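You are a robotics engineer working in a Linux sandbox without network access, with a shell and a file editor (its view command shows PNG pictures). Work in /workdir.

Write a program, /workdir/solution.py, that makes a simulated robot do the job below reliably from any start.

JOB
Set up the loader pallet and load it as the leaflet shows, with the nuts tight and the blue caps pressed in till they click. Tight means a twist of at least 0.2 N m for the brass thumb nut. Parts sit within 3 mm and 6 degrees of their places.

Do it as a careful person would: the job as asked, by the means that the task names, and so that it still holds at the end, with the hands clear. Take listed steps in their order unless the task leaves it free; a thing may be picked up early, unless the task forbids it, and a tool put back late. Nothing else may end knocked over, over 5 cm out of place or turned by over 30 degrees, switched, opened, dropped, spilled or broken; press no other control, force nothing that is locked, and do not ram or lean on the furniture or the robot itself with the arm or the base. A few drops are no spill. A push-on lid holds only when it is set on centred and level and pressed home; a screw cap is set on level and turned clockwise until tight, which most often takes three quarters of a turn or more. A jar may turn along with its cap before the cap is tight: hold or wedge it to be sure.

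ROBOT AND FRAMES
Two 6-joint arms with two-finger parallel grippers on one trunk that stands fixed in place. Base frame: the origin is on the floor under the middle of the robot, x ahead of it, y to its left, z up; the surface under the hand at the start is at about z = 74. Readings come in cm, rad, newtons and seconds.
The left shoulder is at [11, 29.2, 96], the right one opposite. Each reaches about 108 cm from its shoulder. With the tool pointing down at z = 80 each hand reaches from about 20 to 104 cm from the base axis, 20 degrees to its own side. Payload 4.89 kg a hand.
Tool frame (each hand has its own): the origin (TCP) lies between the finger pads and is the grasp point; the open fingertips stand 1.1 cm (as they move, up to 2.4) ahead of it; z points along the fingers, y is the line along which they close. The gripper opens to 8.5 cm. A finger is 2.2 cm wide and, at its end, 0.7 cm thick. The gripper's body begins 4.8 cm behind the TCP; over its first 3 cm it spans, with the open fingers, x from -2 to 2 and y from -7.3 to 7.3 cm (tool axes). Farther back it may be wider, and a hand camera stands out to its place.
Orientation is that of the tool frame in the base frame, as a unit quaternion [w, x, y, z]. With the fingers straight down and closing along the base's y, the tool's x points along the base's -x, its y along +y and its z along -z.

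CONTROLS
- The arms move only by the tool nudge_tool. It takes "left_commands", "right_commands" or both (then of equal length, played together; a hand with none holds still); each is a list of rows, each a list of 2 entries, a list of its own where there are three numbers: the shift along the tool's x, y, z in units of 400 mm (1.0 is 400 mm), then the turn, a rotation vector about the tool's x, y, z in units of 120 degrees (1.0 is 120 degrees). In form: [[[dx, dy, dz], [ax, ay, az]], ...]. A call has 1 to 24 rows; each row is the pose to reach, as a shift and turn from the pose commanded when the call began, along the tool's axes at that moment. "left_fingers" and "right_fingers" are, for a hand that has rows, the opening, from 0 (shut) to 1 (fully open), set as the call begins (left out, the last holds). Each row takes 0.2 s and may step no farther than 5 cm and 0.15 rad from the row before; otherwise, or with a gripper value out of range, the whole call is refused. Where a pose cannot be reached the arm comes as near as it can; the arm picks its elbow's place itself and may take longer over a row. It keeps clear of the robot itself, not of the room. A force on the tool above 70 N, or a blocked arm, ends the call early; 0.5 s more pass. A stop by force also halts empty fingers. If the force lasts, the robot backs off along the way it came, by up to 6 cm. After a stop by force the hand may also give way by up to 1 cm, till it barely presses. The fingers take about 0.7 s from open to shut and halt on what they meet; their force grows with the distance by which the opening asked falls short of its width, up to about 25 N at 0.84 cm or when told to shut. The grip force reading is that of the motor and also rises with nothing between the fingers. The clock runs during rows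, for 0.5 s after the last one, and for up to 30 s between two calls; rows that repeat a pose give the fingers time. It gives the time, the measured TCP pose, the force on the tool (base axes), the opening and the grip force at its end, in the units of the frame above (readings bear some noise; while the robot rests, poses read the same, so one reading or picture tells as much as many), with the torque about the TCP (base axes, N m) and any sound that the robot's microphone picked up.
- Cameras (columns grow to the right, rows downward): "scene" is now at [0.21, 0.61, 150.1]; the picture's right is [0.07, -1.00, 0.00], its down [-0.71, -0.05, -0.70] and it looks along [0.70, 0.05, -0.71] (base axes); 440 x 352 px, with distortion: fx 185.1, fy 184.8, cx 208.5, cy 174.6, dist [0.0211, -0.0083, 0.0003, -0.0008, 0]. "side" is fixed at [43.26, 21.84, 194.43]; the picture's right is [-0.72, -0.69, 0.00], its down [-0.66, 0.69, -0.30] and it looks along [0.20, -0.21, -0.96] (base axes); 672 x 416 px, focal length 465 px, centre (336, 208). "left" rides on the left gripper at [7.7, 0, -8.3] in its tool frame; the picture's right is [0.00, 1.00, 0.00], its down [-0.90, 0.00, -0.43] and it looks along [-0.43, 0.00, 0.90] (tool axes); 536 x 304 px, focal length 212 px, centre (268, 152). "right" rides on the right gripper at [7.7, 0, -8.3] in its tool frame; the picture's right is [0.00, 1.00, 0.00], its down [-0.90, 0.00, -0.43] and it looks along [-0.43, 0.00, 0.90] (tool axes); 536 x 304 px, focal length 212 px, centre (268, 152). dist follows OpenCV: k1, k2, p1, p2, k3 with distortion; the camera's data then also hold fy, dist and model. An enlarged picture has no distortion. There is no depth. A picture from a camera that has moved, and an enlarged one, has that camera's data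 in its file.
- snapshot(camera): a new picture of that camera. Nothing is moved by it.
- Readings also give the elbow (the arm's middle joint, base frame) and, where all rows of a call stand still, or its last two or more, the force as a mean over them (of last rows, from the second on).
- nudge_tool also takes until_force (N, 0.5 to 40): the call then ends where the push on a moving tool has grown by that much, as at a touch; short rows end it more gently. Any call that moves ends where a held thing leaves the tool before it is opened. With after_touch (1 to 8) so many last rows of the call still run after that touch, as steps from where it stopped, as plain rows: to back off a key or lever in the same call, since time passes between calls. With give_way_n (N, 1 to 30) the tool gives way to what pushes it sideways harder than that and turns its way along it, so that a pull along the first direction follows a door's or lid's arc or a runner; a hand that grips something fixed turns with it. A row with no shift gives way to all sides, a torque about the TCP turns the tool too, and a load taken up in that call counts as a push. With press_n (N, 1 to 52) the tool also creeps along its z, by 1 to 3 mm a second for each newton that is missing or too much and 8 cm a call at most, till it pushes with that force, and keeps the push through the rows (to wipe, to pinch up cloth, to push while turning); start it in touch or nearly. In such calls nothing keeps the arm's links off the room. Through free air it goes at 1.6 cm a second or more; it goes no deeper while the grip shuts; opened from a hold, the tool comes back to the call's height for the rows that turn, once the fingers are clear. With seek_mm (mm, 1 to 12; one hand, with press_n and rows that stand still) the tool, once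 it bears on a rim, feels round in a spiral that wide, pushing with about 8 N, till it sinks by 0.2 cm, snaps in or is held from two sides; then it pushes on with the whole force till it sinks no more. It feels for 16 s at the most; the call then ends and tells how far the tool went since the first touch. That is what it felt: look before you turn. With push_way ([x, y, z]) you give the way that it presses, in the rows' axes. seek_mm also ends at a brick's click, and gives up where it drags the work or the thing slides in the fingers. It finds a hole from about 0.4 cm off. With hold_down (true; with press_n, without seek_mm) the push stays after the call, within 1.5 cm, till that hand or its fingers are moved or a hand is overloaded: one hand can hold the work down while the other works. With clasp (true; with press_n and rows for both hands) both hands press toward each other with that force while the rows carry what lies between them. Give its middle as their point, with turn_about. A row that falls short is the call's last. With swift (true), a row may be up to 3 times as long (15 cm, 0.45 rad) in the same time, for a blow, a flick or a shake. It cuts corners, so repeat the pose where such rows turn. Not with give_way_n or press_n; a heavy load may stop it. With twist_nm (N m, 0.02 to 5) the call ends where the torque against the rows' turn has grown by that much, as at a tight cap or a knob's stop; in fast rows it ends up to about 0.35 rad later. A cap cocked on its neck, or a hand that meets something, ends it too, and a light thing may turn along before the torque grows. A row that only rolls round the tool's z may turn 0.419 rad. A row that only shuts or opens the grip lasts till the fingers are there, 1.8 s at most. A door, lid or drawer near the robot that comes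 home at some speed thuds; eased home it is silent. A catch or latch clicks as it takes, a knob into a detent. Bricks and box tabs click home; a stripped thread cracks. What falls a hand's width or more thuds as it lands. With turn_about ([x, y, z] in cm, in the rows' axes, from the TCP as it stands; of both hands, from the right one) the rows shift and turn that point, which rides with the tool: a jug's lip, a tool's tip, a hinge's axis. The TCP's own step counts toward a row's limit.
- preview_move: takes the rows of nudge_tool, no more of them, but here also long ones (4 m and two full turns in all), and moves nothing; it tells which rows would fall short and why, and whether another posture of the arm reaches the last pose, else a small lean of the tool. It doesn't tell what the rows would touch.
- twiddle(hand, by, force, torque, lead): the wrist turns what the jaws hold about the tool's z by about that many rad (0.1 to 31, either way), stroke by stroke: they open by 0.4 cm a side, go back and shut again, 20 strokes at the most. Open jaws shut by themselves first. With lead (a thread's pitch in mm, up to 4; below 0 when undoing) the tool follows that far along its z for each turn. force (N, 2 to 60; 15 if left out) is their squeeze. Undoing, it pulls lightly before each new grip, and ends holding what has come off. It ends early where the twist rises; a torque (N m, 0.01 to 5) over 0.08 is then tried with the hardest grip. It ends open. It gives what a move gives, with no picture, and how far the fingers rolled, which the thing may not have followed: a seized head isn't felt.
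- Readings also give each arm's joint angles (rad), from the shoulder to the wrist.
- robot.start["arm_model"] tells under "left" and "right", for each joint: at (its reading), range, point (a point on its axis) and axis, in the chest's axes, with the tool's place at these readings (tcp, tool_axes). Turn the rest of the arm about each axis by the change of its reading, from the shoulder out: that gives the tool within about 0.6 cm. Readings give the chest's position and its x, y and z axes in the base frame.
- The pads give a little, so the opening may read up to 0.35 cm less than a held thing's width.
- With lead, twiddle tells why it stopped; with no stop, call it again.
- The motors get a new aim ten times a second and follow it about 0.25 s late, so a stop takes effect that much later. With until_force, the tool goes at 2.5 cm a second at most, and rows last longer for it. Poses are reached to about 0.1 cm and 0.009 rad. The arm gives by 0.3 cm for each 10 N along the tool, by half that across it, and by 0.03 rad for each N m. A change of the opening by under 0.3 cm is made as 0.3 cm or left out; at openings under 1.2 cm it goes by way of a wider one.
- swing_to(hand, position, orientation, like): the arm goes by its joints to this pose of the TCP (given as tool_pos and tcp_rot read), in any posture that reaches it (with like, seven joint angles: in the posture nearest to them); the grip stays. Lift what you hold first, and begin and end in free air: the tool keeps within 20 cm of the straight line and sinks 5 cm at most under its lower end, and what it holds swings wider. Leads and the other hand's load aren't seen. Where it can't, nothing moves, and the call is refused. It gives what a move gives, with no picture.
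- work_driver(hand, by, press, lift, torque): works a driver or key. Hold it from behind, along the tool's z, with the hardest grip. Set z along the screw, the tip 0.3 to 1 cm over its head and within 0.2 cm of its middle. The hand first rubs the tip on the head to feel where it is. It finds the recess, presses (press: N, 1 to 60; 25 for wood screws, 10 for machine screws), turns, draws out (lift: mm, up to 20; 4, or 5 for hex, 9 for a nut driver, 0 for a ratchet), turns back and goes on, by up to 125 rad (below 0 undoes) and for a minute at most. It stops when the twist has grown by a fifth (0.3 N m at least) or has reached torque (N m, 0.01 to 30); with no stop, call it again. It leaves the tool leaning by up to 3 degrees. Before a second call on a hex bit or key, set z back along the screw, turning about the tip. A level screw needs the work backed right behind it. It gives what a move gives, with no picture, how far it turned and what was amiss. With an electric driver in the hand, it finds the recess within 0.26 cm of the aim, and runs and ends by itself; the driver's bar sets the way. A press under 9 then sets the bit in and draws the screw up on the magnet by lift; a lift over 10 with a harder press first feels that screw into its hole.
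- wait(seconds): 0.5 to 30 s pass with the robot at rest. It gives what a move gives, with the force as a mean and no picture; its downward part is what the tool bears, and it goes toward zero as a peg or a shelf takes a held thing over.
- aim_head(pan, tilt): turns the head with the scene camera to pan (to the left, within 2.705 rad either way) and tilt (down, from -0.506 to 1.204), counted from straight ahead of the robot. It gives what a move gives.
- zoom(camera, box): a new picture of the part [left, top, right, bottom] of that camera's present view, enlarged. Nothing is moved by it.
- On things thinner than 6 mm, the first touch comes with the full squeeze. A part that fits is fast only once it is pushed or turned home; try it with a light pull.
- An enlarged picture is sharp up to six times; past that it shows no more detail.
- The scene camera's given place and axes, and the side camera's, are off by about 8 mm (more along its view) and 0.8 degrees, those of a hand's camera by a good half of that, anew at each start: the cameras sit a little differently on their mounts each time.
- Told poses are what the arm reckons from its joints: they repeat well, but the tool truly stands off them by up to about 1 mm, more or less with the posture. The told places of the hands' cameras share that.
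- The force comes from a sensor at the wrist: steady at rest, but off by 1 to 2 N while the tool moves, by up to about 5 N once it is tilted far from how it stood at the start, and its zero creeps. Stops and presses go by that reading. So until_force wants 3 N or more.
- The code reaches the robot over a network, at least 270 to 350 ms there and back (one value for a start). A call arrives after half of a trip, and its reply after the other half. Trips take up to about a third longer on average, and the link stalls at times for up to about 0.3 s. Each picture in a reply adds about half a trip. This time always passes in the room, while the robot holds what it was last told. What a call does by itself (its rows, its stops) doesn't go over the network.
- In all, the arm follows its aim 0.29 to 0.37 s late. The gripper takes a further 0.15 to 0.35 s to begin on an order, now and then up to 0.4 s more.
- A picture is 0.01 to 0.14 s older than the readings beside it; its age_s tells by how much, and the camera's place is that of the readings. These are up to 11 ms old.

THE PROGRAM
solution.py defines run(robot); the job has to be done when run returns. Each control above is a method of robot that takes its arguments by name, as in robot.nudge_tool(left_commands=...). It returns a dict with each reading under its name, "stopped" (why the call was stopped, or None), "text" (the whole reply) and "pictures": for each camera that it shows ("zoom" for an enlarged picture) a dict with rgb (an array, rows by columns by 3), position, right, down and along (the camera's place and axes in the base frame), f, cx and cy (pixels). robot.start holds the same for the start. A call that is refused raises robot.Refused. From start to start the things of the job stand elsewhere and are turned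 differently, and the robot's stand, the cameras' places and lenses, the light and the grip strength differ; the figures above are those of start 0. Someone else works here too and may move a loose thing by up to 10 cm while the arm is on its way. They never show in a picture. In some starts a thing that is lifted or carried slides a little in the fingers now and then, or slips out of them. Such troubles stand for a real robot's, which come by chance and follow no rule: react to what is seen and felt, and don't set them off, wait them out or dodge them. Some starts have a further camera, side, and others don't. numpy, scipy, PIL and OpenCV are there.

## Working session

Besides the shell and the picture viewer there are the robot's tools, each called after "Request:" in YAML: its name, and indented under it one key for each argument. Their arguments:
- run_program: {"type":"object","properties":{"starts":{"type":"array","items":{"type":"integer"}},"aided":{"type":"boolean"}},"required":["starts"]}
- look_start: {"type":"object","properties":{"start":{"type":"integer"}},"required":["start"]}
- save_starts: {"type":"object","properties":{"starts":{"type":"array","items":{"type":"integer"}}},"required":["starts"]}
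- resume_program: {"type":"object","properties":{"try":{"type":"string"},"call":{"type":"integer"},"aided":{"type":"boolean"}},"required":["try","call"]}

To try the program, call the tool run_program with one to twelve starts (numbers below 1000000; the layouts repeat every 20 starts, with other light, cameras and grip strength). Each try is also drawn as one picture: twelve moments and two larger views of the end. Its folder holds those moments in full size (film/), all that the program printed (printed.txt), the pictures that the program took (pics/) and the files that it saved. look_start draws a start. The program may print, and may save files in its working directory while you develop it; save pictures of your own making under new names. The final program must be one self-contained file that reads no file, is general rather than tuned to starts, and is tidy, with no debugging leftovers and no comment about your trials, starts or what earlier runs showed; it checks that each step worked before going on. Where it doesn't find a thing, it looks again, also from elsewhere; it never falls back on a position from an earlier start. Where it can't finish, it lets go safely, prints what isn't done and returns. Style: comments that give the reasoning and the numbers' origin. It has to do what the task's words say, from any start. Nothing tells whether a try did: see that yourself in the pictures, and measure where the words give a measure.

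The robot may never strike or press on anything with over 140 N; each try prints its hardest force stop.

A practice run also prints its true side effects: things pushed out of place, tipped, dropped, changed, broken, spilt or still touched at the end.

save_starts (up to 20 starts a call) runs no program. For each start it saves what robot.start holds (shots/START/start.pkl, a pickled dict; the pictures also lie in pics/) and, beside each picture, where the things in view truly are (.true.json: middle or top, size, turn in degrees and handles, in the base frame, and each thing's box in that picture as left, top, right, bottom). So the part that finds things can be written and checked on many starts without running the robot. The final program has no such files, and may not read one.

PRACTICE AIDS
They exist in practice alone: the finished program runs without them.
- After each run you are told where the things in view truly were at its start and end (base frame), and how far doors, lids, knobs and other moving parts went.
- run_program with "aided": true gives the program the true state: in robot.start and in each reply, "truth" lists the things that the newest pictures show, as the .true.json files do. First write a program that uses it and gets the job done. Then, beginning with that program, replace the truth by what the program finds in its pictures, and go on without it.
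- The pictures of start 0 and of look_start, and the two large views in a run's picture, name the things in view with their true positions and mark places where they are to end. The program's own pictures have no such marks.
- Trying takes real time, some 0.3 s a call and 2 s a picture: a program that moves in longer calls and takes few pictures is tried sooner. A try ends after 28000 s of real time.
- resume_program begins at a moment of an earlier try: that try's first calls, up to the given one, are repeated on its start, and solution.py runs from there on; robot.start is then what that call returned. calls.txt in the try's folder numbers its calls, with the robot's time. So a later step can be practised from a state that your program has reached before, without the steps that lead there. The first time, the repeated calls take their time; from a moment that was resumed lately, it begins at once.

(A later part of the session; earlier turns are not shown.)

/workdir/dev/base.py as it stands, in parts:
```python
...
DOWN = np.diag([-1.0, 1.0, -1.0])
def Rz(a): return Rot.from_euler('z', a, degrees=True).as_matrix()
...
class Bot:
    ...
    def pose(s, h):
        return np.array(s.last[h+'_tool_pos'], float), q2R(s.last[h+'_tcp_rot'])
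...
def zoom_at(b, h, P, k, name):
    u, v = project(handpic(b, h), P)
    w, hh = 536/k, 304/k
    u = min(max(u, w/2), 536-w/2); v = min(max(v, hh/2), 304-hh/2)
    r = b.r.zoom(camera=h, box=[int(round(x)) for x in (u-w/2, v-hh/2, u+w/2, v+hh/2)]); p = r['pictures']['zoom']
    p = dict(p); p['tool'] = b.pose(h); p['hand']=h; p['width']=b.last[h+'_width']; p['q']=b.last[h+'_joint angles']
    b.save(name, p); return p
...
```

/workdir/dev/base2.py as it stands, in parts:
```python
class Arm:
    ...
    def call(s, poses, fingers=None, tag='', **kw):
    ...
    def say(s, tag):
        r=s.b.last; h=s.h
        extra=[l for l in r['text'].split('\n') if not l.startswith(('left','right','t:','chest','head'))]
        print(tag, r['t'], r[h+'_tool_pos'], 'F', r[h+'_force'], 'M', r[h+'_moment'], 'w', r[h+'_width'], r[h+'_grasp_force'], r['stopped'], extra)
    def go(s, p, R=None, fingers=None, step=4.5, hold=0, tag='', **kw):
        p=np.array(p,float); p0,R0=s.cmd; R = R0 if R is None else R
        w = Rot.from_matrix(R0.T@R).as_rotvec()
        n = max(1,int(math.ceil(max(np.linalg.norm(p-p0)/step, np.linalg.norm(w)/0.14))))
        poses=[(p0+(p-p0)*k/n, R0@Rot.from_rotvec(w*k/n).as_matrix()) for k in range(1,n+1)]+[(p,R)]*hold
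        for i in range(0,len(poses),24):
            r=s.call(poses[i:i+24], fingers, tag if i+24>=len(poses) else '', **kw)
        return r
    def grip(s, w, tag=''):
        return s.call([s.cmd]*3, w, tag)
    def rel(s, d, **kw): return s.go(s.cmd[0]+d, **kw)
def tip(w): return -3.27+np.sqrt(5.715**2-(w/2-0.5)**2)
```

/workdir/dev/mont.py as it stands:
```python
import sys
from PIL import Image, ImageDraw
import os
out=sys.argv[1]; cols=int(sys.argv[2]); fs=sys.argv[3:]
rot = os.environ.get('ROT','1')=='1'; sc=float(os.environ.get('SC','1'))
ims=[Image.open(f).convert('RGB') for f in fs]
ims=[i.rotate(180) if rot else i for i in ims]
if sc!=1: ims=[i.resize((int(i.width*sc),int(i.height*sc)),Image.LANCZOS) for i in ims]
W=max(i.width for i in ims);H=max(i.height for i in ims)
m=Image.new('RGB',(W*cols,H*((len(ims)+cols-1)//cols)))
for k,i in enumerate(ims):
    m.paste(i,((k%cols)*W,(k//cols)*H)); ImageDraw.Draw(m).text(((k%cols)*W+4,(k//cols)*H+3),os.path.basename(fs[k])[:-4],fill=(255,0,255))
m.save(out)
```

Request:
run_program:
  starts: [3]

```text
start 3: the program ran to its end; ended at 189 s after 107 calls; force stops 0; side effects: none; picture: runs/007_start3/film.png
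truly, at the start (base frame, cm): plate spacer middle [68.0, 17.9, 74.8], turned -39.0 degrees; plate spacer middle [55.1, 36.4, 74.8], turned -172.0 degrees; plate spacer middle [78.8, 42.0, 74.8], turned -46.0 degrees; plate spacer middle [76.4, 35.7, 74.8], turned -23.0 degrees; pocket plate middle [45.6, 11.6, 76.5], turned 80.0 degrees; pocket plate middle [47.7, -22.0, 76.5], turned -95.0 degrees; cast blank middle [47.5, 40.7, 77.7], turned 104.0 degrees; finished hub middle [75.8, -30.2, 77.6], turned -147.0 degrees; cast blank middle [70.4, 27.0, 77.7], turned -98.0 degrees; finished hub middle [78.4, -51.2, 77.6], turned 78.0 degrees; cast blank middle [59.4, 48.9, 77.7], turned -103.0 degrees; finished hub middle [52.3, -48.2, 77.6], turned -2.0 degrees; yellow lot marker middle [62.9, -46.7, 76.9], turned 180.0 degrees; brass thumb nut middle [73.8, 16.8, 74.8], turned 4.0 degrees; brass thumb nut middle [59.2, 29.3, 74.8], turned -104.0 degrees; brass thumb nut middle [59.5, 19.4, 74.8], turned 174.0 degrees
truly, at the end (base frame, cm): plate spacer middle [59.6, 9.8, 76.0], turned -39.0 degrees; plate spacer middle [68.4, 9.8, 76.0], turned -170.0 degrees; plate spacer middle [59.6, -17.8, 76.0], turned -47.0 degrees; plate spacer middle [68.4, -17.7, 76.0], turned -23.0 degrees; pocket plate middle [59.6, -3.9, 77.8], turned 90.0 degrees; pocket plate middle [47.7, -22.0, 76.5], turned -95.0 degrees; cast blank middle [47.5, 40.7, 77.7], turned 104.0 degrees; finished hub middle [75.8, -30.2, 77.6], turned -147.0 degrees; cast blank middle [70.4, 27.0, 77.7], turned -98.0 degrees; finished hub middle [78.4, -51.2, 77.6], turned 78.0 degrees; cast blank middle [59.4, 48.9, 77.7], turned -103.0 degrees; finished hub middle [52.3, -48.2, 77.6], turned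 -2.0 degrees; yellow lot marker middle [62.9, -46.7, 76.9], turned 180.0 degrees; brass thumb nut middle [73.8, 16.8, 74.8], turned 4.0 degrees; brass thumb nut middle [59.2, 29.3, 74.8], turned -104.0 degrees; brass thumb nut middle [59.5, 19.4, 74.8], turned 174.0 degrees
 line, as far along as the tool got ["stopped in row 10 (left hand): the force on the tool changed by as much as was asked; the commanded pose now lies on the row's line, as far along as the tool got"]
seek 130.0 [59.57, -17.86, 77.96] F [-0.5, 0.0, -0.5] M [0.01, 0.03, 0.01] w 2.0 42.0 stopped in row 5 (left hand): it sank and bears again, or is held from two sides; the commanded pose is now the measured one ['the left tool went since the first touch: [0.07, -0.09, 0.0]', 'stopped in row 5 (left hand): it sank and bears again, or is held from two sides; the commanded pose is now the measured one']
open 131.9 [59.57, -17.86, 77.97] F [0.3, 0.0, -0.7] M [0.02, 0.05, 0.01] w 3.16 0.0 None []
at 141.4 [76.55, 35.69, 76.8] F [0.5, 1.3, 0.3] M [-0.16, 0.08, 0.01] w 3.16 0.1 None []
grip 143.5 [76.53, 35.68, 76.67] F [0.3, 0.3, 0.2] M [-0.04, 0.07, 0.02] w 2.0 42.1 None []
lift 145.0 [76.48, 35.69, 88.01] F [-0.1, 0.1, -0.9] M [0.02, -0.01, -0.01] w 2.0 41.1 None []
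over 152.3 [68.62, -17.7, 81.15] F [0.4, 1.3, -0.8] M [-0.17, 0.06, 0.02] w 2.0 41.7 None []
down 157.7 [68.54, -17.8, 77.9] F [0.4, 0.2, -0.2] M [-0.12, 0.03, 0.03] w 2.0 41.9 stopped in row 18 (left hand): the force on the tool changed by as much as was asked; the commanded pose now lies on the row's line, as far along as the tool got ["stopped in row 18 (left hand): the force on the tool changed by as much as was asked; the commanded pose now lies on the row's line, as far along as the tool got"]
open 159.6 [68.53, -17.7, 77.9] F [0.7, 0.3, -0.7] M [-0.05, 0.12, 0.01] w 3.24 0.1 None []
[47.68602319  7.22016023 75.9       ] 25.422020198558613
at 167.2 [47.75, 7.3, 78.56] F [0.5, 0.6, -1.2] M [-0.08, 0.08, 0.01] w 2.96 0.1 None []
grip 169.3 [47.73, 7.31, 78.56] F [0.4, 0.9, -1.0] M [-0.15, 0.06, 0.0] w 1.28 42.4 None []
lift 172.0 [47.74, 7.33, 84.58] F [0.5, 0.4, -4.0] M [-0.14, 0.01, -0.02] w 1.28 41.8 None []
over 177.6 [62.47, -7.97, 81.79] F [-0.3, 1.0, -3.0] M [-0.22, -0.1, 0.02] w 1.28 41.8 None []
down 183.9 [62.5, -7.93, 79.88] F [0.3, 1.3, -3.0] M [-0.2, 0.0, 0.03] w 1.28 41.6 stopped in row 12 (left hand): the force on the tool changed by as much as was asked; the commanded pose now lies on the row's line, as far along as the tool got ["stopped in row 12 (left hand): the force on the tool changed by as much as was asked; the commanded pose now lies on the row's line, as far along as the tool got"]
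open 186.8 [62.42, -7.93, 79.88] F [0.7, 0.3, -1.0] M [-0.03, 0.1, 0.0] w 3.0 0.1 None []
```

```bash
cd /workdir/runs/007_start3; head -30 printed.txt; tail -3 calls.txt; python3 ../../dev/mont.py /tmp/a.png 3 held0.png over0.png done0.png over1.png over3.png done3.png plate_*.png
```

```text
[[64.04, 0.0, 81.98], [64.04, 0.01, 81.98], [64.04, 0.01, 81.98], [64.04, 0.01, 81.98], [64.14, 0.01, 81.96], [64.13, 0.01, 81.97], [64.13, 0.01, 81.97], [64.24, -0.01, 81.96]]
[[64.24, -0.01, 81.97], [64.24, -0.01, 81.97], [64.25, 0.11, 81.98], [64.25, 0.11, 81.97], [64.25, 0.11, 81.97], [64.25, 0.11, 81.97], [64.25, 0.11, 81.97], [64.25, 0.19, 82.01]]
[[64.24, 0.19, 82.0], [64.24, 0.19, 82.0], [64.24, 0.22, 82.08], [64.24, 0.22, 82.07], [64.24, 0.22, 82.07], [64.24, 0.21, 82.2], [64.24, 0.21, 82.18], [64.24, 0.21, 82.19]]
touch 37.5 [64.04, -0.05, 77.61] F [0.0, 0.6, 1.0] M [-0.07, 0.01, 0.02] w 0.0 34.3 stopped in row 8 (left hand): the force on the tool changed by as much as was asked; the commanded pose now lies on the row's line, as far along as the tool got ["stopped in row 8 (left hand): the force on the tool changed by as much as was asked; the commanded pose now lies on the row's line, as far along as the tool got"]
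w 39.3 [64.04, -0.05, 77.61] F [0.0, 0.4, 0.7] M [-0.04, -0.01, 0.03] w 0.0 33.9 None []
up 41.1 [64.02, -0.02, 77.72] F [0.5, 0.0, -0.2] M [0.01, 0.06, 0.01] w 0.0 33.6 None []
up 42.8 [64.02, -0.03, 77.82] F [1.2, 0.4, -0.7] M [-0.03, 0.17, 0.02] w 0.0 34.1 None []
up 44.5 [64.02, -0.03, 77.93] F [1.0, 0.1, -0.4] M [-0.01, 0.14, -0.01] w 0.0 34.4 None []
at 51.1 [67.96, 17.89, 76.74] F [-0.1, 0.2, -0.2] M [-0.01, -0.03, 0.01] w 3.2 0.0 None []
grip 53.3 [67.97, 17.89, 76.75] F [-0.2, 0.2, -0.6] M [-0.01, -0.02, 0.02] w 2.0 42.1 None []
lift 54.8 [68.0, 17.92, 88.06] F [0.2, 0.5, -1.4] M [-0.05, 0.02, 0.0] w 2.0 41.7 None []
over 58.6 [59.62, 9.82, 81.18] F [0.1, 1.2, -1.2] M [-0.15, 0.01, 0.01] w 2.0 41.8 None []
down 63.8 [59.58, 9.82, 77.95] F [-0.4, -0.1, 0.3] M [0.02, -0.04, 0.01] w 2.0 41.0 stopped in row 18 (left hand): the force on the tool changed by as much as was asked; the commanded pose now lies on the row's line, as far along as the tool got ["stopped in row 18 (left hand): the force on the tool changed by as much as was asked; the commanded pose now lies on the row's line, as far along as the tool got"]
open 65.7 [59.58, 9.81, 77.95] F [0.1, 0.2, -0.3] M [-0.02, 0.0, 0.0] w 3.16 0.1 None []
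at 73.8 [55.09, 36.42, 76.75] F [0.8, 0.3, -0.3] M [-0.03, 0.12, 0.01] w 3.16 0.2 None []
grip 76.0 [55.1, 36.43, 76.76] F [0.8, 0.4, -0.3] M [-0.04, 0.11, 0.01] w 1.96 42.1 None []
lift 77.5 [55.11, 36.41, 87.97] F [0.6, 0.5, -0.8] M [-0.06, 0.09, -0.01] w 1.96 42.0 None []
over 83.8 [68.53, 9.83, 81.1] F [0.6, 0.5, -0.8] M [-0.04, 0.09, 0.01] w 1.96 41.8 None []
down 86.2 [68.52, 9.78, 80.77] F [0.2, 0.0, -1.0] M [-0.03, 0.09, 0.0] w 1.96 41.6 stopped in row 5 (left hand): the force on the tool changed by as much as was asked; the commanded pose now lies on the row's line, as far along as the tool got ["stopped in row 5 (left hand): the force on the tool changed by as much as was asked; the commanded pose now lies on the row's line, as far along as the tool got"]
seek 96.0 [68.33, 9.72, 77.94] F [1.1, 1.2, -0.3] M [-0.15, 0.07, 0.01] w 1.96 42.1 stopped in row 5 (left hand): it sank and bears again, or is held from two sides; the commanded pose is now the measured one ['the left tool went since the first touch: [-0.13, -0.04, -0.02]', 'stopped in row 5 (left hand): it sank and bears again, or is held from two sides; the commanded pose is now the measured one']
open 97.9 [68.33, 9.72, 77.94] F [0.6, 0.9, -0.4] M [-0.11, 0.08, 0.02] w 3.16 0.1 None []
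at 108.0 [78.75, 41.98, 76.73] F [0.3, 0.8, -0.3] M [-0.1, 0.06, 0.01] w 3.16 0.2 None []
grip 109.9 [78.75, 41.98, 76.74] F [0.3, 0.6, -0.3] M [-0.07, 0.04, 0.0] w 2.0 41.9 None []
lift 111.5 [78.7, 41.98, 88.04] F [0.7, 0.4, -1.9] M [-0.04, 0.11, 0.0] w 2.0 42.4 None []
over 119.2 [59.52, -17.7, 81.23] F [0.0, 0.8, -0.7] M [-0.09, 0.02, 0.01] w 2.0 41.4 None []
down 122.5 [59.52, -17.77, 79.92] F [0.6, -0.6, -0.5] M [0.03, 0.12, 0.01] w 2.0 41.4 stopped in row 10 (left hand): the force on the tool changed by as much as was asked; the commanded pose now lies on the row's line, as far along as the tool got ["stopped in row 10 (left hand): the force on the tool changed by as much as was asked; the commanded pose now lies on the row's line, as far along as the tool got"]
seek 130.0 [59.57, -17.86, 77.96] F [-0.5, 0.0, -0.5] M [0.01, 0.03, 0.01] w 2.0 42.0 stopped in row 5 (left hand): it sank and bears again, or is held from two sides; the commanded pose is now the measured one ['the left tool went since the first touch: [0.07, -0.09, 0.0]', 'stopped in row 5 (left hand): it sank and bears again, or is held from two sides; the commanded pose is now the measured one']
open 131.9 [59.57, -17.86, 77.97] F [0.3, 0.0, -0.7] M [0.02, 0.05, 0.01] w 3.16 0.0 None []
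at 141.4 [76.55, 35.69, 76.8] F [0.5, 1.3, 0.3] M [-0.16, 0.08, 0.01] w 3.16 0.1 None []
grip 143.5 [76.53, 35.68, 76.67] F [0.3, 0.3, 0.2] M [-0.04, 0.07, 0.02] w 2.0 42.1 None []
105 186.8 s nudge_tool
106 188.4 s nudge_tool
107 188.7 s zoom
```

View /tmp/a.png

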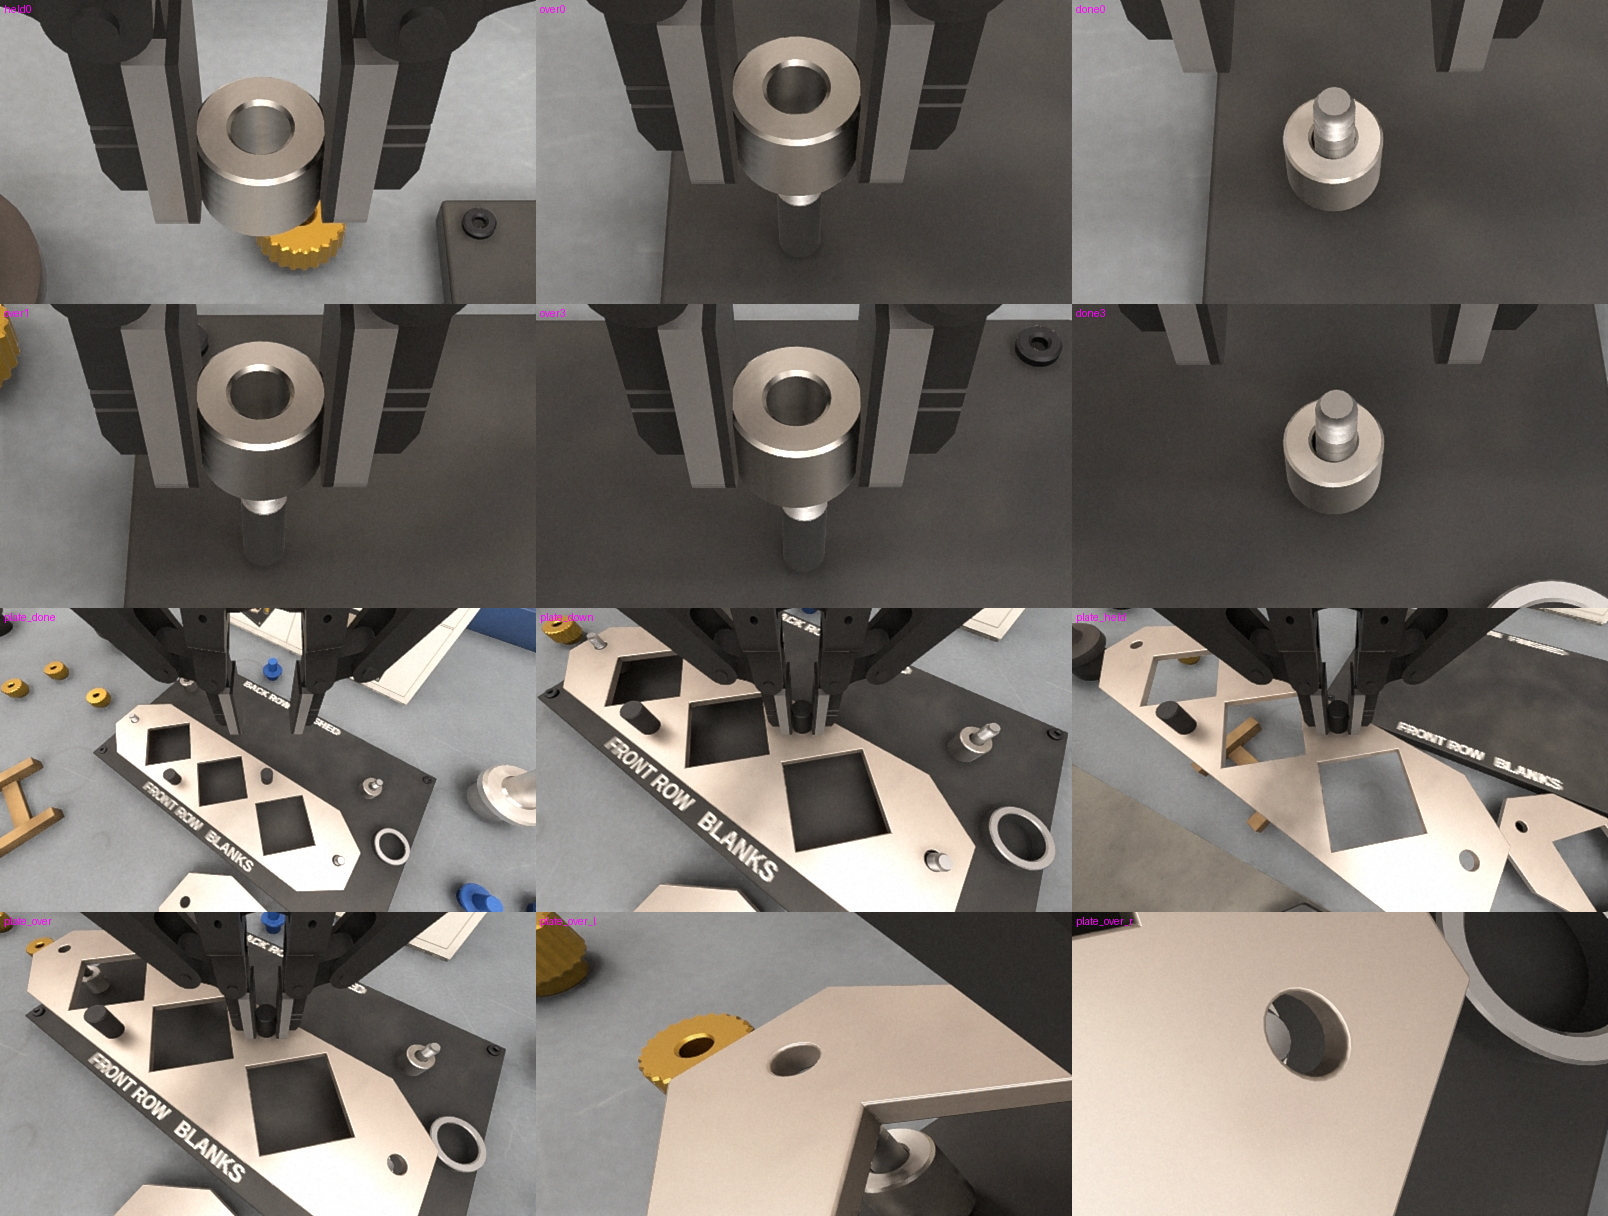

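```bash
cd /workdir; sed -i "s/r\['stopped'\], extra)/[e[:230] for e in extra])/" dev/base2.py; cat dev/base.py dev/base2.py > solution.py; cat >> solution.py <<'EOF'

def run(robot):
    b = Bot(robot); L = Arm(b,'left'); Rr = Arm(b,'right')
    studs=[[59.61,9.79],[68.40,9.78],[59.58,-17.81],[68.38,-17.82]]
    for k,(sp,st) in enumerate([([59.54,19.39],studs[0]),([59.2,29.3],studs[2])]):
        L.go(sp+[88],DOWN,4); L.go(sp+[79]); L.go(sp+[74.45+tip(2.7)],step=1); L.grip(0,'grip')
        L.go(sp+[88]); L.go(st+[88]); L.go(st+[78.15+0.3+tip(2.7)+0.45],hold=2,tag='over'); zoom_at(b,'left',b.pose('left')[0]+[0,0,-3],4,f'over{k}')
        r=L.rel([0,0,-1.5],step=0.15,until_force=4,tag='down')
        if k==1: r=L.call([L.cmd]*5,press_n=8,seek_mm=3,tag='seek')
        zoom_at(b,'left',b.pose('left')[0]+[0,0,-3],4,f'down{k}')
        for i in range(5):
            b.last=robot.twiddle(hand='left',by=6.3 if k==0 else 31,force=15,torque=0.3,lead=1.25); L.cmd=b.pose('left'); L.say('tw'); print(b.last['left_tcp_rot'], b.last['left_joint angles'][-1], [x for x in b.last if x.startswith('left') ][8:])
            if b.last['stopped'] or 'torque' in b.last['text'] or 'twist' in b.last['text']: break
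        zoom_at(b,'left',b.pose('left')[0]+[0,0,-3],4,f'tw{k}')
        L.rel([0,0,8],fingers=4); zoom_at(b,'left',st+[78],4,f'done{k}')
EOF
```

```text
(no output)
```

Request:
resume_program:
  try: "007_start3"
  call: 106

```text
start 3: the program ran to its end; ended at 548 s after 35 calls; force stops 0; side effects: none; picture: runs/008_start3/film.png
truly, at the start (base frame, cm): plate spacer middle [68.0, 17.9, 74.8], turned -39.0 degrees; plate spacer middle [55.1, 36.4, 74.8], turned -172.0 degrees; plate spacer middle [78.8, 42.0, 74.8], turned -46.0 degrees; plate spacer middle [76.4, 35.7, 74.8], turned -23.0 degrees; pocket plate middle [45.6, 11.6, 76.5], turned 80.0 degrees; pocket plate middle [47.7, -22.0, 76.5], turned -95.0 degrees; cast blank middle [47.5, 40.7, 77.7], turned 104.0 degrees; finished hub middle [75.8, -30.2, 77.6], turned -147.0 degrees; cast blank middle [70.4, 27.0, 77.7], turned -98.0 degrees; finished hub middle [78.4, -51.2, 77.6], turned 78.0 degrees; cast blank middle [59.4, 48.9, 77.7], turned -103.0 degrees; finished hub middle [52.3, -48.2, 77.6], turned -2.0 degrees; yellow lot marker middle [62.9, -46.7, 76.9], turned 180.0 degrees; brass thumb nut middle [73.8, 16.8, 74.8], turned 4.0 degrees; brass thumb nut middle [59.2, 29.3, 74.8], turned -104.0 degrees; brass thumb nut middle [59.5, 19.4, 74.8], turned 174.0 degrees
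truly, at the end (base frame, cm): plate spacer middle [59.6, 9.8, 75.9], turned -39.0 degrees; plate spacer middle [68.4, 9.8, 76.0], turned -170.0 degrees; plate spacer middle [59.6, -17.8, 75.9], turned -47.0 degrees; plate spacer middle [68.4, -17.7, 76.0], turned -23.0 degrees; pocket plate middle [59.6, -3.9, 77.8], turned 90.0 degrees; pocket plate middle [47.7, -22.0, 76.5], turned -95.0 degrees; cast blank middle [47.5, 40.7, 77.7], turned 104.0 degrees; finished hub middle [75.8, -30.2, 77.6], turned -147.0 degrees; cast blank middle [70.4, 27.0, 77.7], turned -98.0 degrees; finished hub middle [78.4, -51.2, 77.6], turned 78.0 degrees; cast blank middle [59.4, 48.9, 77.7], turned -103.0 degrees; finished hub middle [52.3, -48.2, 77.6], turned -2.0 degrees; yellow lot marker middle [62.9, -46.7, 76.9], turned 180.0 degrees; brass thumb nut middle [73.8, 16.8, 74.8], turned 4.0 degrees; brass thumb nut middle [59.6, -17.8, 78.0], turned -128.0 degrees; brass thumb nut middle [59.6, 9.8, 78.1], turned 161.0 degrees
ver 200.4 [59.61, 9.76, 81.26] F [0.3, 0.6, -0.8] M [-0.06, 0.03, 0.0] w 2.68 42.1 []
down 202.9 [59.65, 9.76, 80.83] F [0.2, 0.4, 0.0] M [-0.06, -0.02, 0.0] w 2.68 42.3 ["stopped in row 5 (left hand): the force on the tool changed by as much as was asked; the commanded pose now lies on the row's line, as far along as the tool got"]
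tw 233.4 [59.6, 9.78, 80.76] F [0.2, 1.1, -0.7] M [-0.17, 0.02, 0.01] w 4.08 0.2 ['fingers rolled: 6.301', 'strokes: 4']
[0.001, 0.006, 1.0, -0.003] 0.312 ['left_elbow']
tw 263.7 [59.63, 9.79, 80.67] F [-0.1, 0.7, -0.8] M [-0.1, -0.01, -0.01] w 4.08 0.1 ['fingers rolled: 6.301', 'strokes: 4']
[0.0, 0.017, 1.0, -0.008] 0.283 ['left_elbow']
tw 294.2 [59.6, 9.83, 80.57] F [0.9, 1.4, -0.6] M [-0.19, 0.12, 0.01] w 4.08 0.1 ['fingers rolled: 6.301', 'strokes: 4']
[0.0, 0.027, 1.0, -0.011] 0.264 ['left_elbow']
tw 324.6 [59.59, 9.84, 80.45] F [-0.1, 1.0, -1.0] M [-0.12, -0.02, 0.0] w 4.08 0.2 ['fingers rolled: 6.301', 'strokes: 4']
[0.003, 0.035, 0.999, -0.02] 0.239 ['left_elbow']
tw 354.4 [59.54, 9.86, 80.38] F [-0.1, 1.2, -0.4] M [-0.16, -0.03, 0.0] w 4.08 0.1 ['fingers rolled: 6.301', 'strokes: 4']
[0.002, 0.047, 0.999, -0.024] 0.213 ['left_elbow']
grip 363.9 [59.17, 29.34, 76.72] F [0.6, 0.4, 0.3] M [-0.09, 0.07, 0.02] w 2.68 41.9 []
over 372.0 [59.7, -17.77, 81.27] F [0.3, 0.2, -1.4] M [-0.02, 0.05, 0.0] w 2.68 41.7 []
down 374.7 [59.64, -17.79, 80.65] F [-0.9, 0.8, -0.4] M [-0.15, -0.05, 0.0] w 2.68 41.1 ["stopped in row 6 (left hand): the force on the tool changed by as much as was asked; the commanded pose now lies on the row's line, as far along as the tool got"]
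seek 380.6 [59.66, -17.8, 80.61] F [0.2, 0.9, 0.0] M [-0.07, 0.02, 0.01] w 2.68 41.2 ['the left tool went since the first touch: [0.01, -0.01, -0.04]', 'stopped in row 5 (left hand): it sank and bears again, or is held from two sides; the commanded pose is now the measured one']
tw 447.2 [59.49, -17.85, 80.27] F [0.6, 0.6, -1.2] M [-0.06, 0.09, -0.01] w 3.96 0.1 ['fingers rolled: 19.024', 'strokes: 7']
[-0.005, 0.996, -0.088, -0.002] -2.642 ['left_elbow']
tw 510.9 [59.62, -17.86, 80.1] F [-0.6, 0.6, -0.6] M [-0.09, -0.08, -0.01] w 4.08 0.0 ['fingers rolled: 15.708', 'strokes: 6']
[-0.003, 0.996, -0.088, 0.0] -2.644 ['left_elbow']
tw 545.7 [59.54, -17.84, 80.08] F [-0.2, 1.2, -0.7] M [-0.15, -0.03, -0.02] w 4.08 0.1 ['fingers rolled: 3.159', 'strokes: 4', 'stopped: the twist at the wrist rose to the torque asked for']
[-0.002, 0.222, 0.975, 0.001] 0.225 ['left_elbow']
```

```bash
cd /workdir; tail -2 runs/008_start3/calls.txt; cat dev/base.py dev/base2.py > solution.py; cat >> solution.py <<'EOF'

def yawof(R): return round(float(np.degrees(np.arctan2(-R[1,0],-R[0,0]))),1)
def run(robot):
    b = Bot(robot); L = Arm(b,'left'); Rr = Arm(b,'right')
    studs=[[59.61,9.79],[68.40,9.78],[59.58,-17.81],[68.38,-17.82]]
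    st=studs[0]
    L.go(st+[88],Rz(140)@DOWN,4); L.go(st+[80.1],hold=2); L.grip(0,'grip')
    def roll(a, st, **kw):
        n=int(np.ceil(abs(a)/st)); p,R=L.cmd
        r=L.call([(p,R@Rot.from_rotvec([0,0,a*k/n]).as_matrix()) for k in range(1,n+1)],**kw); print(yawof(b.pose('left')[1]),end=' '); L.say('roll'); return r
    for i in range(3):
        r=roll(1.5,0.2,twist_nm=0.1)
        if r['stopped']: break
    for i in range(8):
        roll(0.1,0.05)
    L.grip(4); L.rel([0,0,8]); L.go([50,40,100],DOWN)
    R=Rr; pc=[59.595,-4.01]
    hub=[52.28,-48.22]
    R.go(hub+[92],DOWN,4.6); R.go(hub+[78.6+tip(3.2)],step=2); R.grip(0,'grip'); R.rel([0,0,8],hold=2,tag='lift'); zoom_at(b,'right',b.pose('right')[0]+[0,0,3],1.6,'hub_held')
    R.go(pc+[R.cmd[0][2]]); R.rel([0,0,-4.3],tag='over'); R.rel([0,0,-3.2],step=0.3,until_force=5,tag='down'); R.grip(4.6); R.rel([0,0,8])
    cap=[64.09,-30.43]
    R.go(cap+[90],DOWN,2.8); R.go(cap+[75.55+tip(1.4)],step=2); R.grip(0,'grip'); R.rel([0,0,11],hold=2,tag='lift'); zoom_at(b,'right',b.pose('right')[0]+[0,0,-2],3,'cap_held')
    p=b.pose('right')[0]; R.go(pc+[89]); R.go(pc+[82.4+0.3+1.55+tip(1.4)],hold=2,tag='over'); zoom_at(b,'right',b.pose('right')[0]+[0,0,-3],3,'cap_over')
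    R.rel([0,0,-1.6],step=0.15,until_force=4,tag='down'); zoom_at(b,'right',b.pose('right')[0]+[0,0,-3],3,'cap_down')
    for i in range(8):
        R.rel([0,0,-0.15],hold=2,tag='push')
    zoom_at(b,'right',b.pose('right')[0]+[0,0,-3],3,'cap_push')
    R.grip(2.8); R.rel([0,0,6]); zoom_at(b,'right',pc+[82],3,'cap_done')
    mk=[62.88,-46.66]
    R.go(mk+[92],DOWN,2); R.go(mk+[77.5+tip(0.4)],step=2); R.grip(0,'grip'); R.rel([0,0,6],hold=2,tag='lift'); zoom_at(b,'right',b.pose('right')[0]+[0,0,-2],2,'mk_held')
    ring=[63.96,-21.91]
    R.go(ring+[86],Rz(90)@DOWN); R.rel([0,0,-3.7],tag='over'); R.rel([0,0,-1.6],step=0.15,until_force=4,tag='down'); R.grip(2); R.rel([0,0,8]);  zoom_at(b,'right',ring+[78],2,'mk_done')
EOF
```

```text
140 547.6 s nudge_tool
141 547.9 s zoom
```

Request:
resume_program:
  try: "008_start3"
  call: 140

```text
start 3: the program ran to its end; ended at 661 s after 60 calls; force stops 0; side effects: none; picture: runs/009_start3/film.png
truly, at the start (base frame, cm): plate spacer middle [68.0, 17.9, 74.8], turned -39.0 degrees; plate spacer middle [55.1, 36.4, 74.8], turned -172.0 degrees; plate spacer middle [78.8, 42.0, 74.8], turned -46.0 degrees; plate spacer middle [76.4, 35.7, 74.8], turned -23.0 degrees; pocket plate middle [45.6, 11.6, 76.5], turned 80.0 degrees; pocket plate middle [47.7, -22.0, 76.5], turned -95.0 degrees; cast blank middle [47.5, 40.7, 77.7], turned 104.0 degrees; finished hub middle [75.8, -30.2, 77.6], turned -147.0 degrees; cast blank middle [70.4, 27.0, 77.7], turned -98.0 degrees; finished hub middle [78.4, -51.2, 77.6], turned 78.0 degrees; cast blank middle [59.4, 48.9, 77.7], turned -103.0 degrees; finished hub middle [52.3, -48.2, 77.6], turned -2.0 degrees; yellow lot marker middle [62.9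, -46.7, 76.9], turned 180.0 degrees; brass thumb nut middle [73.8, 16.8, 74.8], turned 4.0 degrees; brass thumb nut middle [59.2, 29.3, 74.8], turned -104.0 degrees; brass thumb nut middle [59.5, 19.4, 74.8], turned 174.0 degrees
truly, at the end (base frame, cm): plate spacer middle [59.6, 9.8, 75.9], turned -39.0 degrees; plate spacer middle [59.6, -17.8, 75.9], turned -47.0 degrees; plate spacer middle [68.4, -17.7, 76.0], turned -23.0 degrees; pocket plate middle [59.6, -3.9, 77.8], turned 90.0 degrees; pocket plate middle [47.7, -22.0, 76.5], turned -95.0 degrees; cast blank middle [47.5, 40.7, 77.7], turned 104.0 degrees; finished hub middle [75.8, -30.2, 77.6], turned -147.0 degrees; cast blank middle [70.4, 27.0, 77.7], turned -98.0 degrees; finished hub middle [78.4, -51.2, 77.6], turned 78.0 degrees; cast blank middle [59.4, 48.9, 77.7], turned -103.0 degrees; finished hub middle [59.7, -4.0, 78.8], turned -2.0 degrees; yellow lot marker middle [64.0, -21.9, 78.1], turned -90.0 degrees; brass thumb nut middle [73.8, 16.8, 74.8], turned 4.0 degrees; brass thumb nut middle [59.6, -17.8, 78.0], turned -128.0 degrees; brass thumb nut middle [59.6, 9.8, 78.0], turned -142.0 degrees; brass thumb nut middle [53.7, 31.0, 74.8], turned 108.0 degrees
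, 80.02] F [-0.6, 0.3, -4.2] M [-0.09, -0.06, 0.0] w 2.72 41.9 []
-157.9 roll 575.0 [59.66, 9.79, 80.02] F [0.0, 0.3, -4.4] M [-0.07, 0.01, 0.01] w 2.72 42.1 []
-163.4 roll 576.3 [59.66, 9.79, 80.01] F [-0.2, 0.2, -4.6] M [-0.07, -0.02, 0.01] w 2.72 41.7 []
grip 591.5 [52.22, -48.2, 80.97] F [0.1, 0.4, 0.3] M [0.13, 0.05, 0.03] w 3.2 41.4 []
lift 593.1 [52.26, -48.19, 88.95] F [0.2, -0.3, -7.0] M [0.02, 0.03, 0.01] w 3.2 42.3 []
over 598.6 [59.55, -4.08, 84.8] F [0.0, -0.7, -7.1] M [0.08, -0.01, 0.01] w 3.2 41.8 []
down 601.6 [59.61, -4.11, 82.2] F [0.4, -0.3, -5.1] M [0.08, 0.04, 0.02] w 3.2 41.8 ["stopped in row 11 (right hand): the force on the tool changed by as much as was asked; the commanded pose now lies on the row's line, as far along as the tool got"]
grip 612.6 [64.05, -30.33, 77.95] F [-0.1, -0.9, 0.4] M [0.12, -0.04, 0.02] w 1.4 42.1 []
lift 614.5 [64.01, -30.32, 88.92] F [0.6, -0.3, -0.2] M [0.02, 0.09, 0.0] w 1.4 41.9 []
over 620.5 [59.56, -3.86, 86.68] F [-0.1, -0.8, 0.1] M [0.1, -0.02, 0.03] w 1.4 42.0 []
down 622.9 [59.56, -3.88, 86.32] F [0.4, -0.9, 0.8] M [0.05, 0.04, 0.02] w 1.4 41.2 ["stopped in row 5 (right hand): the force on the tool changed by as much as was asked; the commanded pose now lies on the row's line, as far along as the tool got"]
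push 625.0 [59.56, -3.88, 86.32] F [0.3, -1.2, 3.2] M [0.08, 0.03, 0.02] w 1.4 41.5 []
push 626.5 [59.57, -3.91, 86.29] F [-0.3, -2.2, 7.3] M [0.1, 0.09, 0.03] w 1.4 41.9 []
push 628.1 [59.58, -3.92, 86.28] F [-1.0, -2.2, 9.5] M [0.08, 0.1, 0.03] w 1.4 41.4 []
push 629.6 [59.58, -3.94, 86.25] F [-1.5, -2.5, 11.6] M [0.07, 0.11, 0.04] w 1.4 42.5 []
push 631.2 [59.57, -3.91, 85.6] F [0.3, -2.8, 0.6] M [-0.02, 0.07, 0.02] w 1.4 41.6 []
push 632.7 [59.59, -3.92, 85.4] F [0.1, -2.1, 0.2] M [0.01, 0.02, 0.02] w 1.4 42.3 []
push 634.2 [59.58, -3.94, 85.29] F [0.1, -1.2, 1.1] M [0.11, 0.01, 0.02] w 1.4 42.0 []
push 635.7 [59.59, -3.94, 85.28] F [-0.9, -1.5, 4.8] M [0.09, -0.03, 0.02] w 1.4 42.3 []
grip 647.6 [62.87, -46.63, 79.8] F [0.1, -0.7, 0.3] M [0.07, 0.0, 0.02] w 0.4 37.6 []
lift 649.3 [62.85, -46.65, 85.83] F [0.3, -1.1, -0.3] M [0.13, 0.02, 0.0] w 0.4 37.9 []
over 654.4 [63.97, -21.9, 82.21] F [0.5, -0.2, 0.0] M [0.01, 0.05, 0.01] w 0.4 37.6 []
down 657.3 [63.97, -21.91, 80.98] F [0.2, -0.4, 0.7] M [0.04, 0.02, 0.02] w 0.4 38.4 ["stopped in row 10 (right hand): the force on the tool changed by as much as was asked; the commanded pose now lies on the row's line, as far along as the tool got"]
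```

```bash
cd /workdir/runs/009_start3; head -22 printed.txt | cut -c1-200; python3 ../../dev/mont.py /tmp/a.png 3 hub*.png cap*.png mk*.png ../008_start3/done1.png
```

```text
grip 556.4 [59.65, 9.73, 80.12] F [-0.6, -0.5, 0.1] M [-0.17, 0.05, 0.0] w 2.72 41.6 []
54.0 roll 558.9 [59.56, 9.74, 80.08] F [-4.1, -2.8, -0.4] M [-0.06, -0.08, 0.01] w 2.72 41.3 []
-31.7 roll 561.4 [59.54, 9.79, 80.07] F [-3.4, 0.1, 0.2] M [-0.05, -0.02, 0.01] w 2.72 41.7 []
-117.6 roll 564.8 [59.64, 9.82, 80.03] F [-0.2, 0.5, -0.2] M [-0.14, -0.08, 0.0] w 2.72 42.2 []
-123.4 roll 566.9 [59.64, 9.82, 80.03] F [-0.2, 0.4, -3.7] M [-0.12, -0.07, -0.01] w 2.72 42.1 []
-129.1 roll 568.4 [59.65, 9.81, 80.02] F [-0.4, 0.4, -4.5] M [-0.08, -0.03, 0.0] w 2.72 42.0 []
-135.0 roll 569.7 [59.65, 9.81, 80.02] F [-0.9, 0.2, -4.5] M [-0.07, -0.12, 0.01] w 2.72 41.8 []
-140.6 roll 571.0 [59.65, 9.8, 80.02] F [0.2, 0.1, -4.2] M [-0.06, 0.05, 0.01] w 2.72 41.8 []
-146.5 roll 572.3 [59.66, 9.8, 80.02] F [0.3, -0.3, -4.1] M [0.01, 0.07, 0.01] w 2.72 42.4 []
-152.1 roll 573.6 [59.66, 9.8, 80.02] F [-0.6, 0.3, -4.2] M [-0.09, -0.06, 0.0] w 2.72 41.9 []
-157.9 roll 575.0 [59.66, 9.79, 80.02] F [0.0, 0.3, -4.4] M [-0.07, 0.01, 0.01] w 2.72 42.1 []
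-163.4 roll 576.3 [59.66, 9.79, 80.01] F [-0.2, 0.2, -4.6] M [-0.07, -0.02, 0.01] w 2.72 41.7 []
grip 591.5 [52.22, -48.2, 80.97] F [0.1, 0.4, 0.3] M [0.13, 0.05, 0.03] w 3.2 41.4 []
lift 593.1 [52.26, -48.19, 88.95] F [0.2, -0.3, -7.0] M [0.02, 0.03, 0.01] w 3.2 42.3 []
over 598.6 [59.55, -4.08, 84.8] F [0.0, -0.7, -7.1] M [0.08, -0.01, 0.01] w 3.2 41.8 []
down 601.6 [59.61, -4.11, 82.2] F [0.4, -0.3, -5.1] M [0.08, 0.04, 0.02] w 3.2 41.8 ["stopped in row 11 (right hand): the force on the tool changed by as much as was asked; the commanded pose now lies
grip 612.6 [64.05, -30.33, 77.95] F [-0.1, -0.9, 0.4] M [0.12, -0.04, 0.02] w 1.4 42.1 []
lift 614.5 [64.01, -30.32, 88.92] F [0.6, -0.3, -0.2] M [0.02, 0.09, 0.0] w 1.4 41.9 []
over 620.5 [59.56, -3.86, 86.68] F [-0.1, -0.8, 0.1] M [0.1, -0.02, 0.03] w 1.4 42.0 []
down 622.9 [59.56, -3.88, 86.32] F [0.4, -0.9, 0.8] M [0.05, 0.04, 0.02] w 1.4 41.2 ["stopped in row 5 (right hand): the force on the tool changed by as much as was asked; the commanded pose now lies 
push 625.0 [59.56, -3.88, 86.32] F [0.3, -1.2, 3.2] M [0.08, 0.03, 0.02] w 1.4 41.5 []
push 626.5 [59.57, -3.91, 86.29] F [-0.3, -2.2, 7.3] M [0.1, 0.09, 0.03] w 1.4 41.9 []
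```

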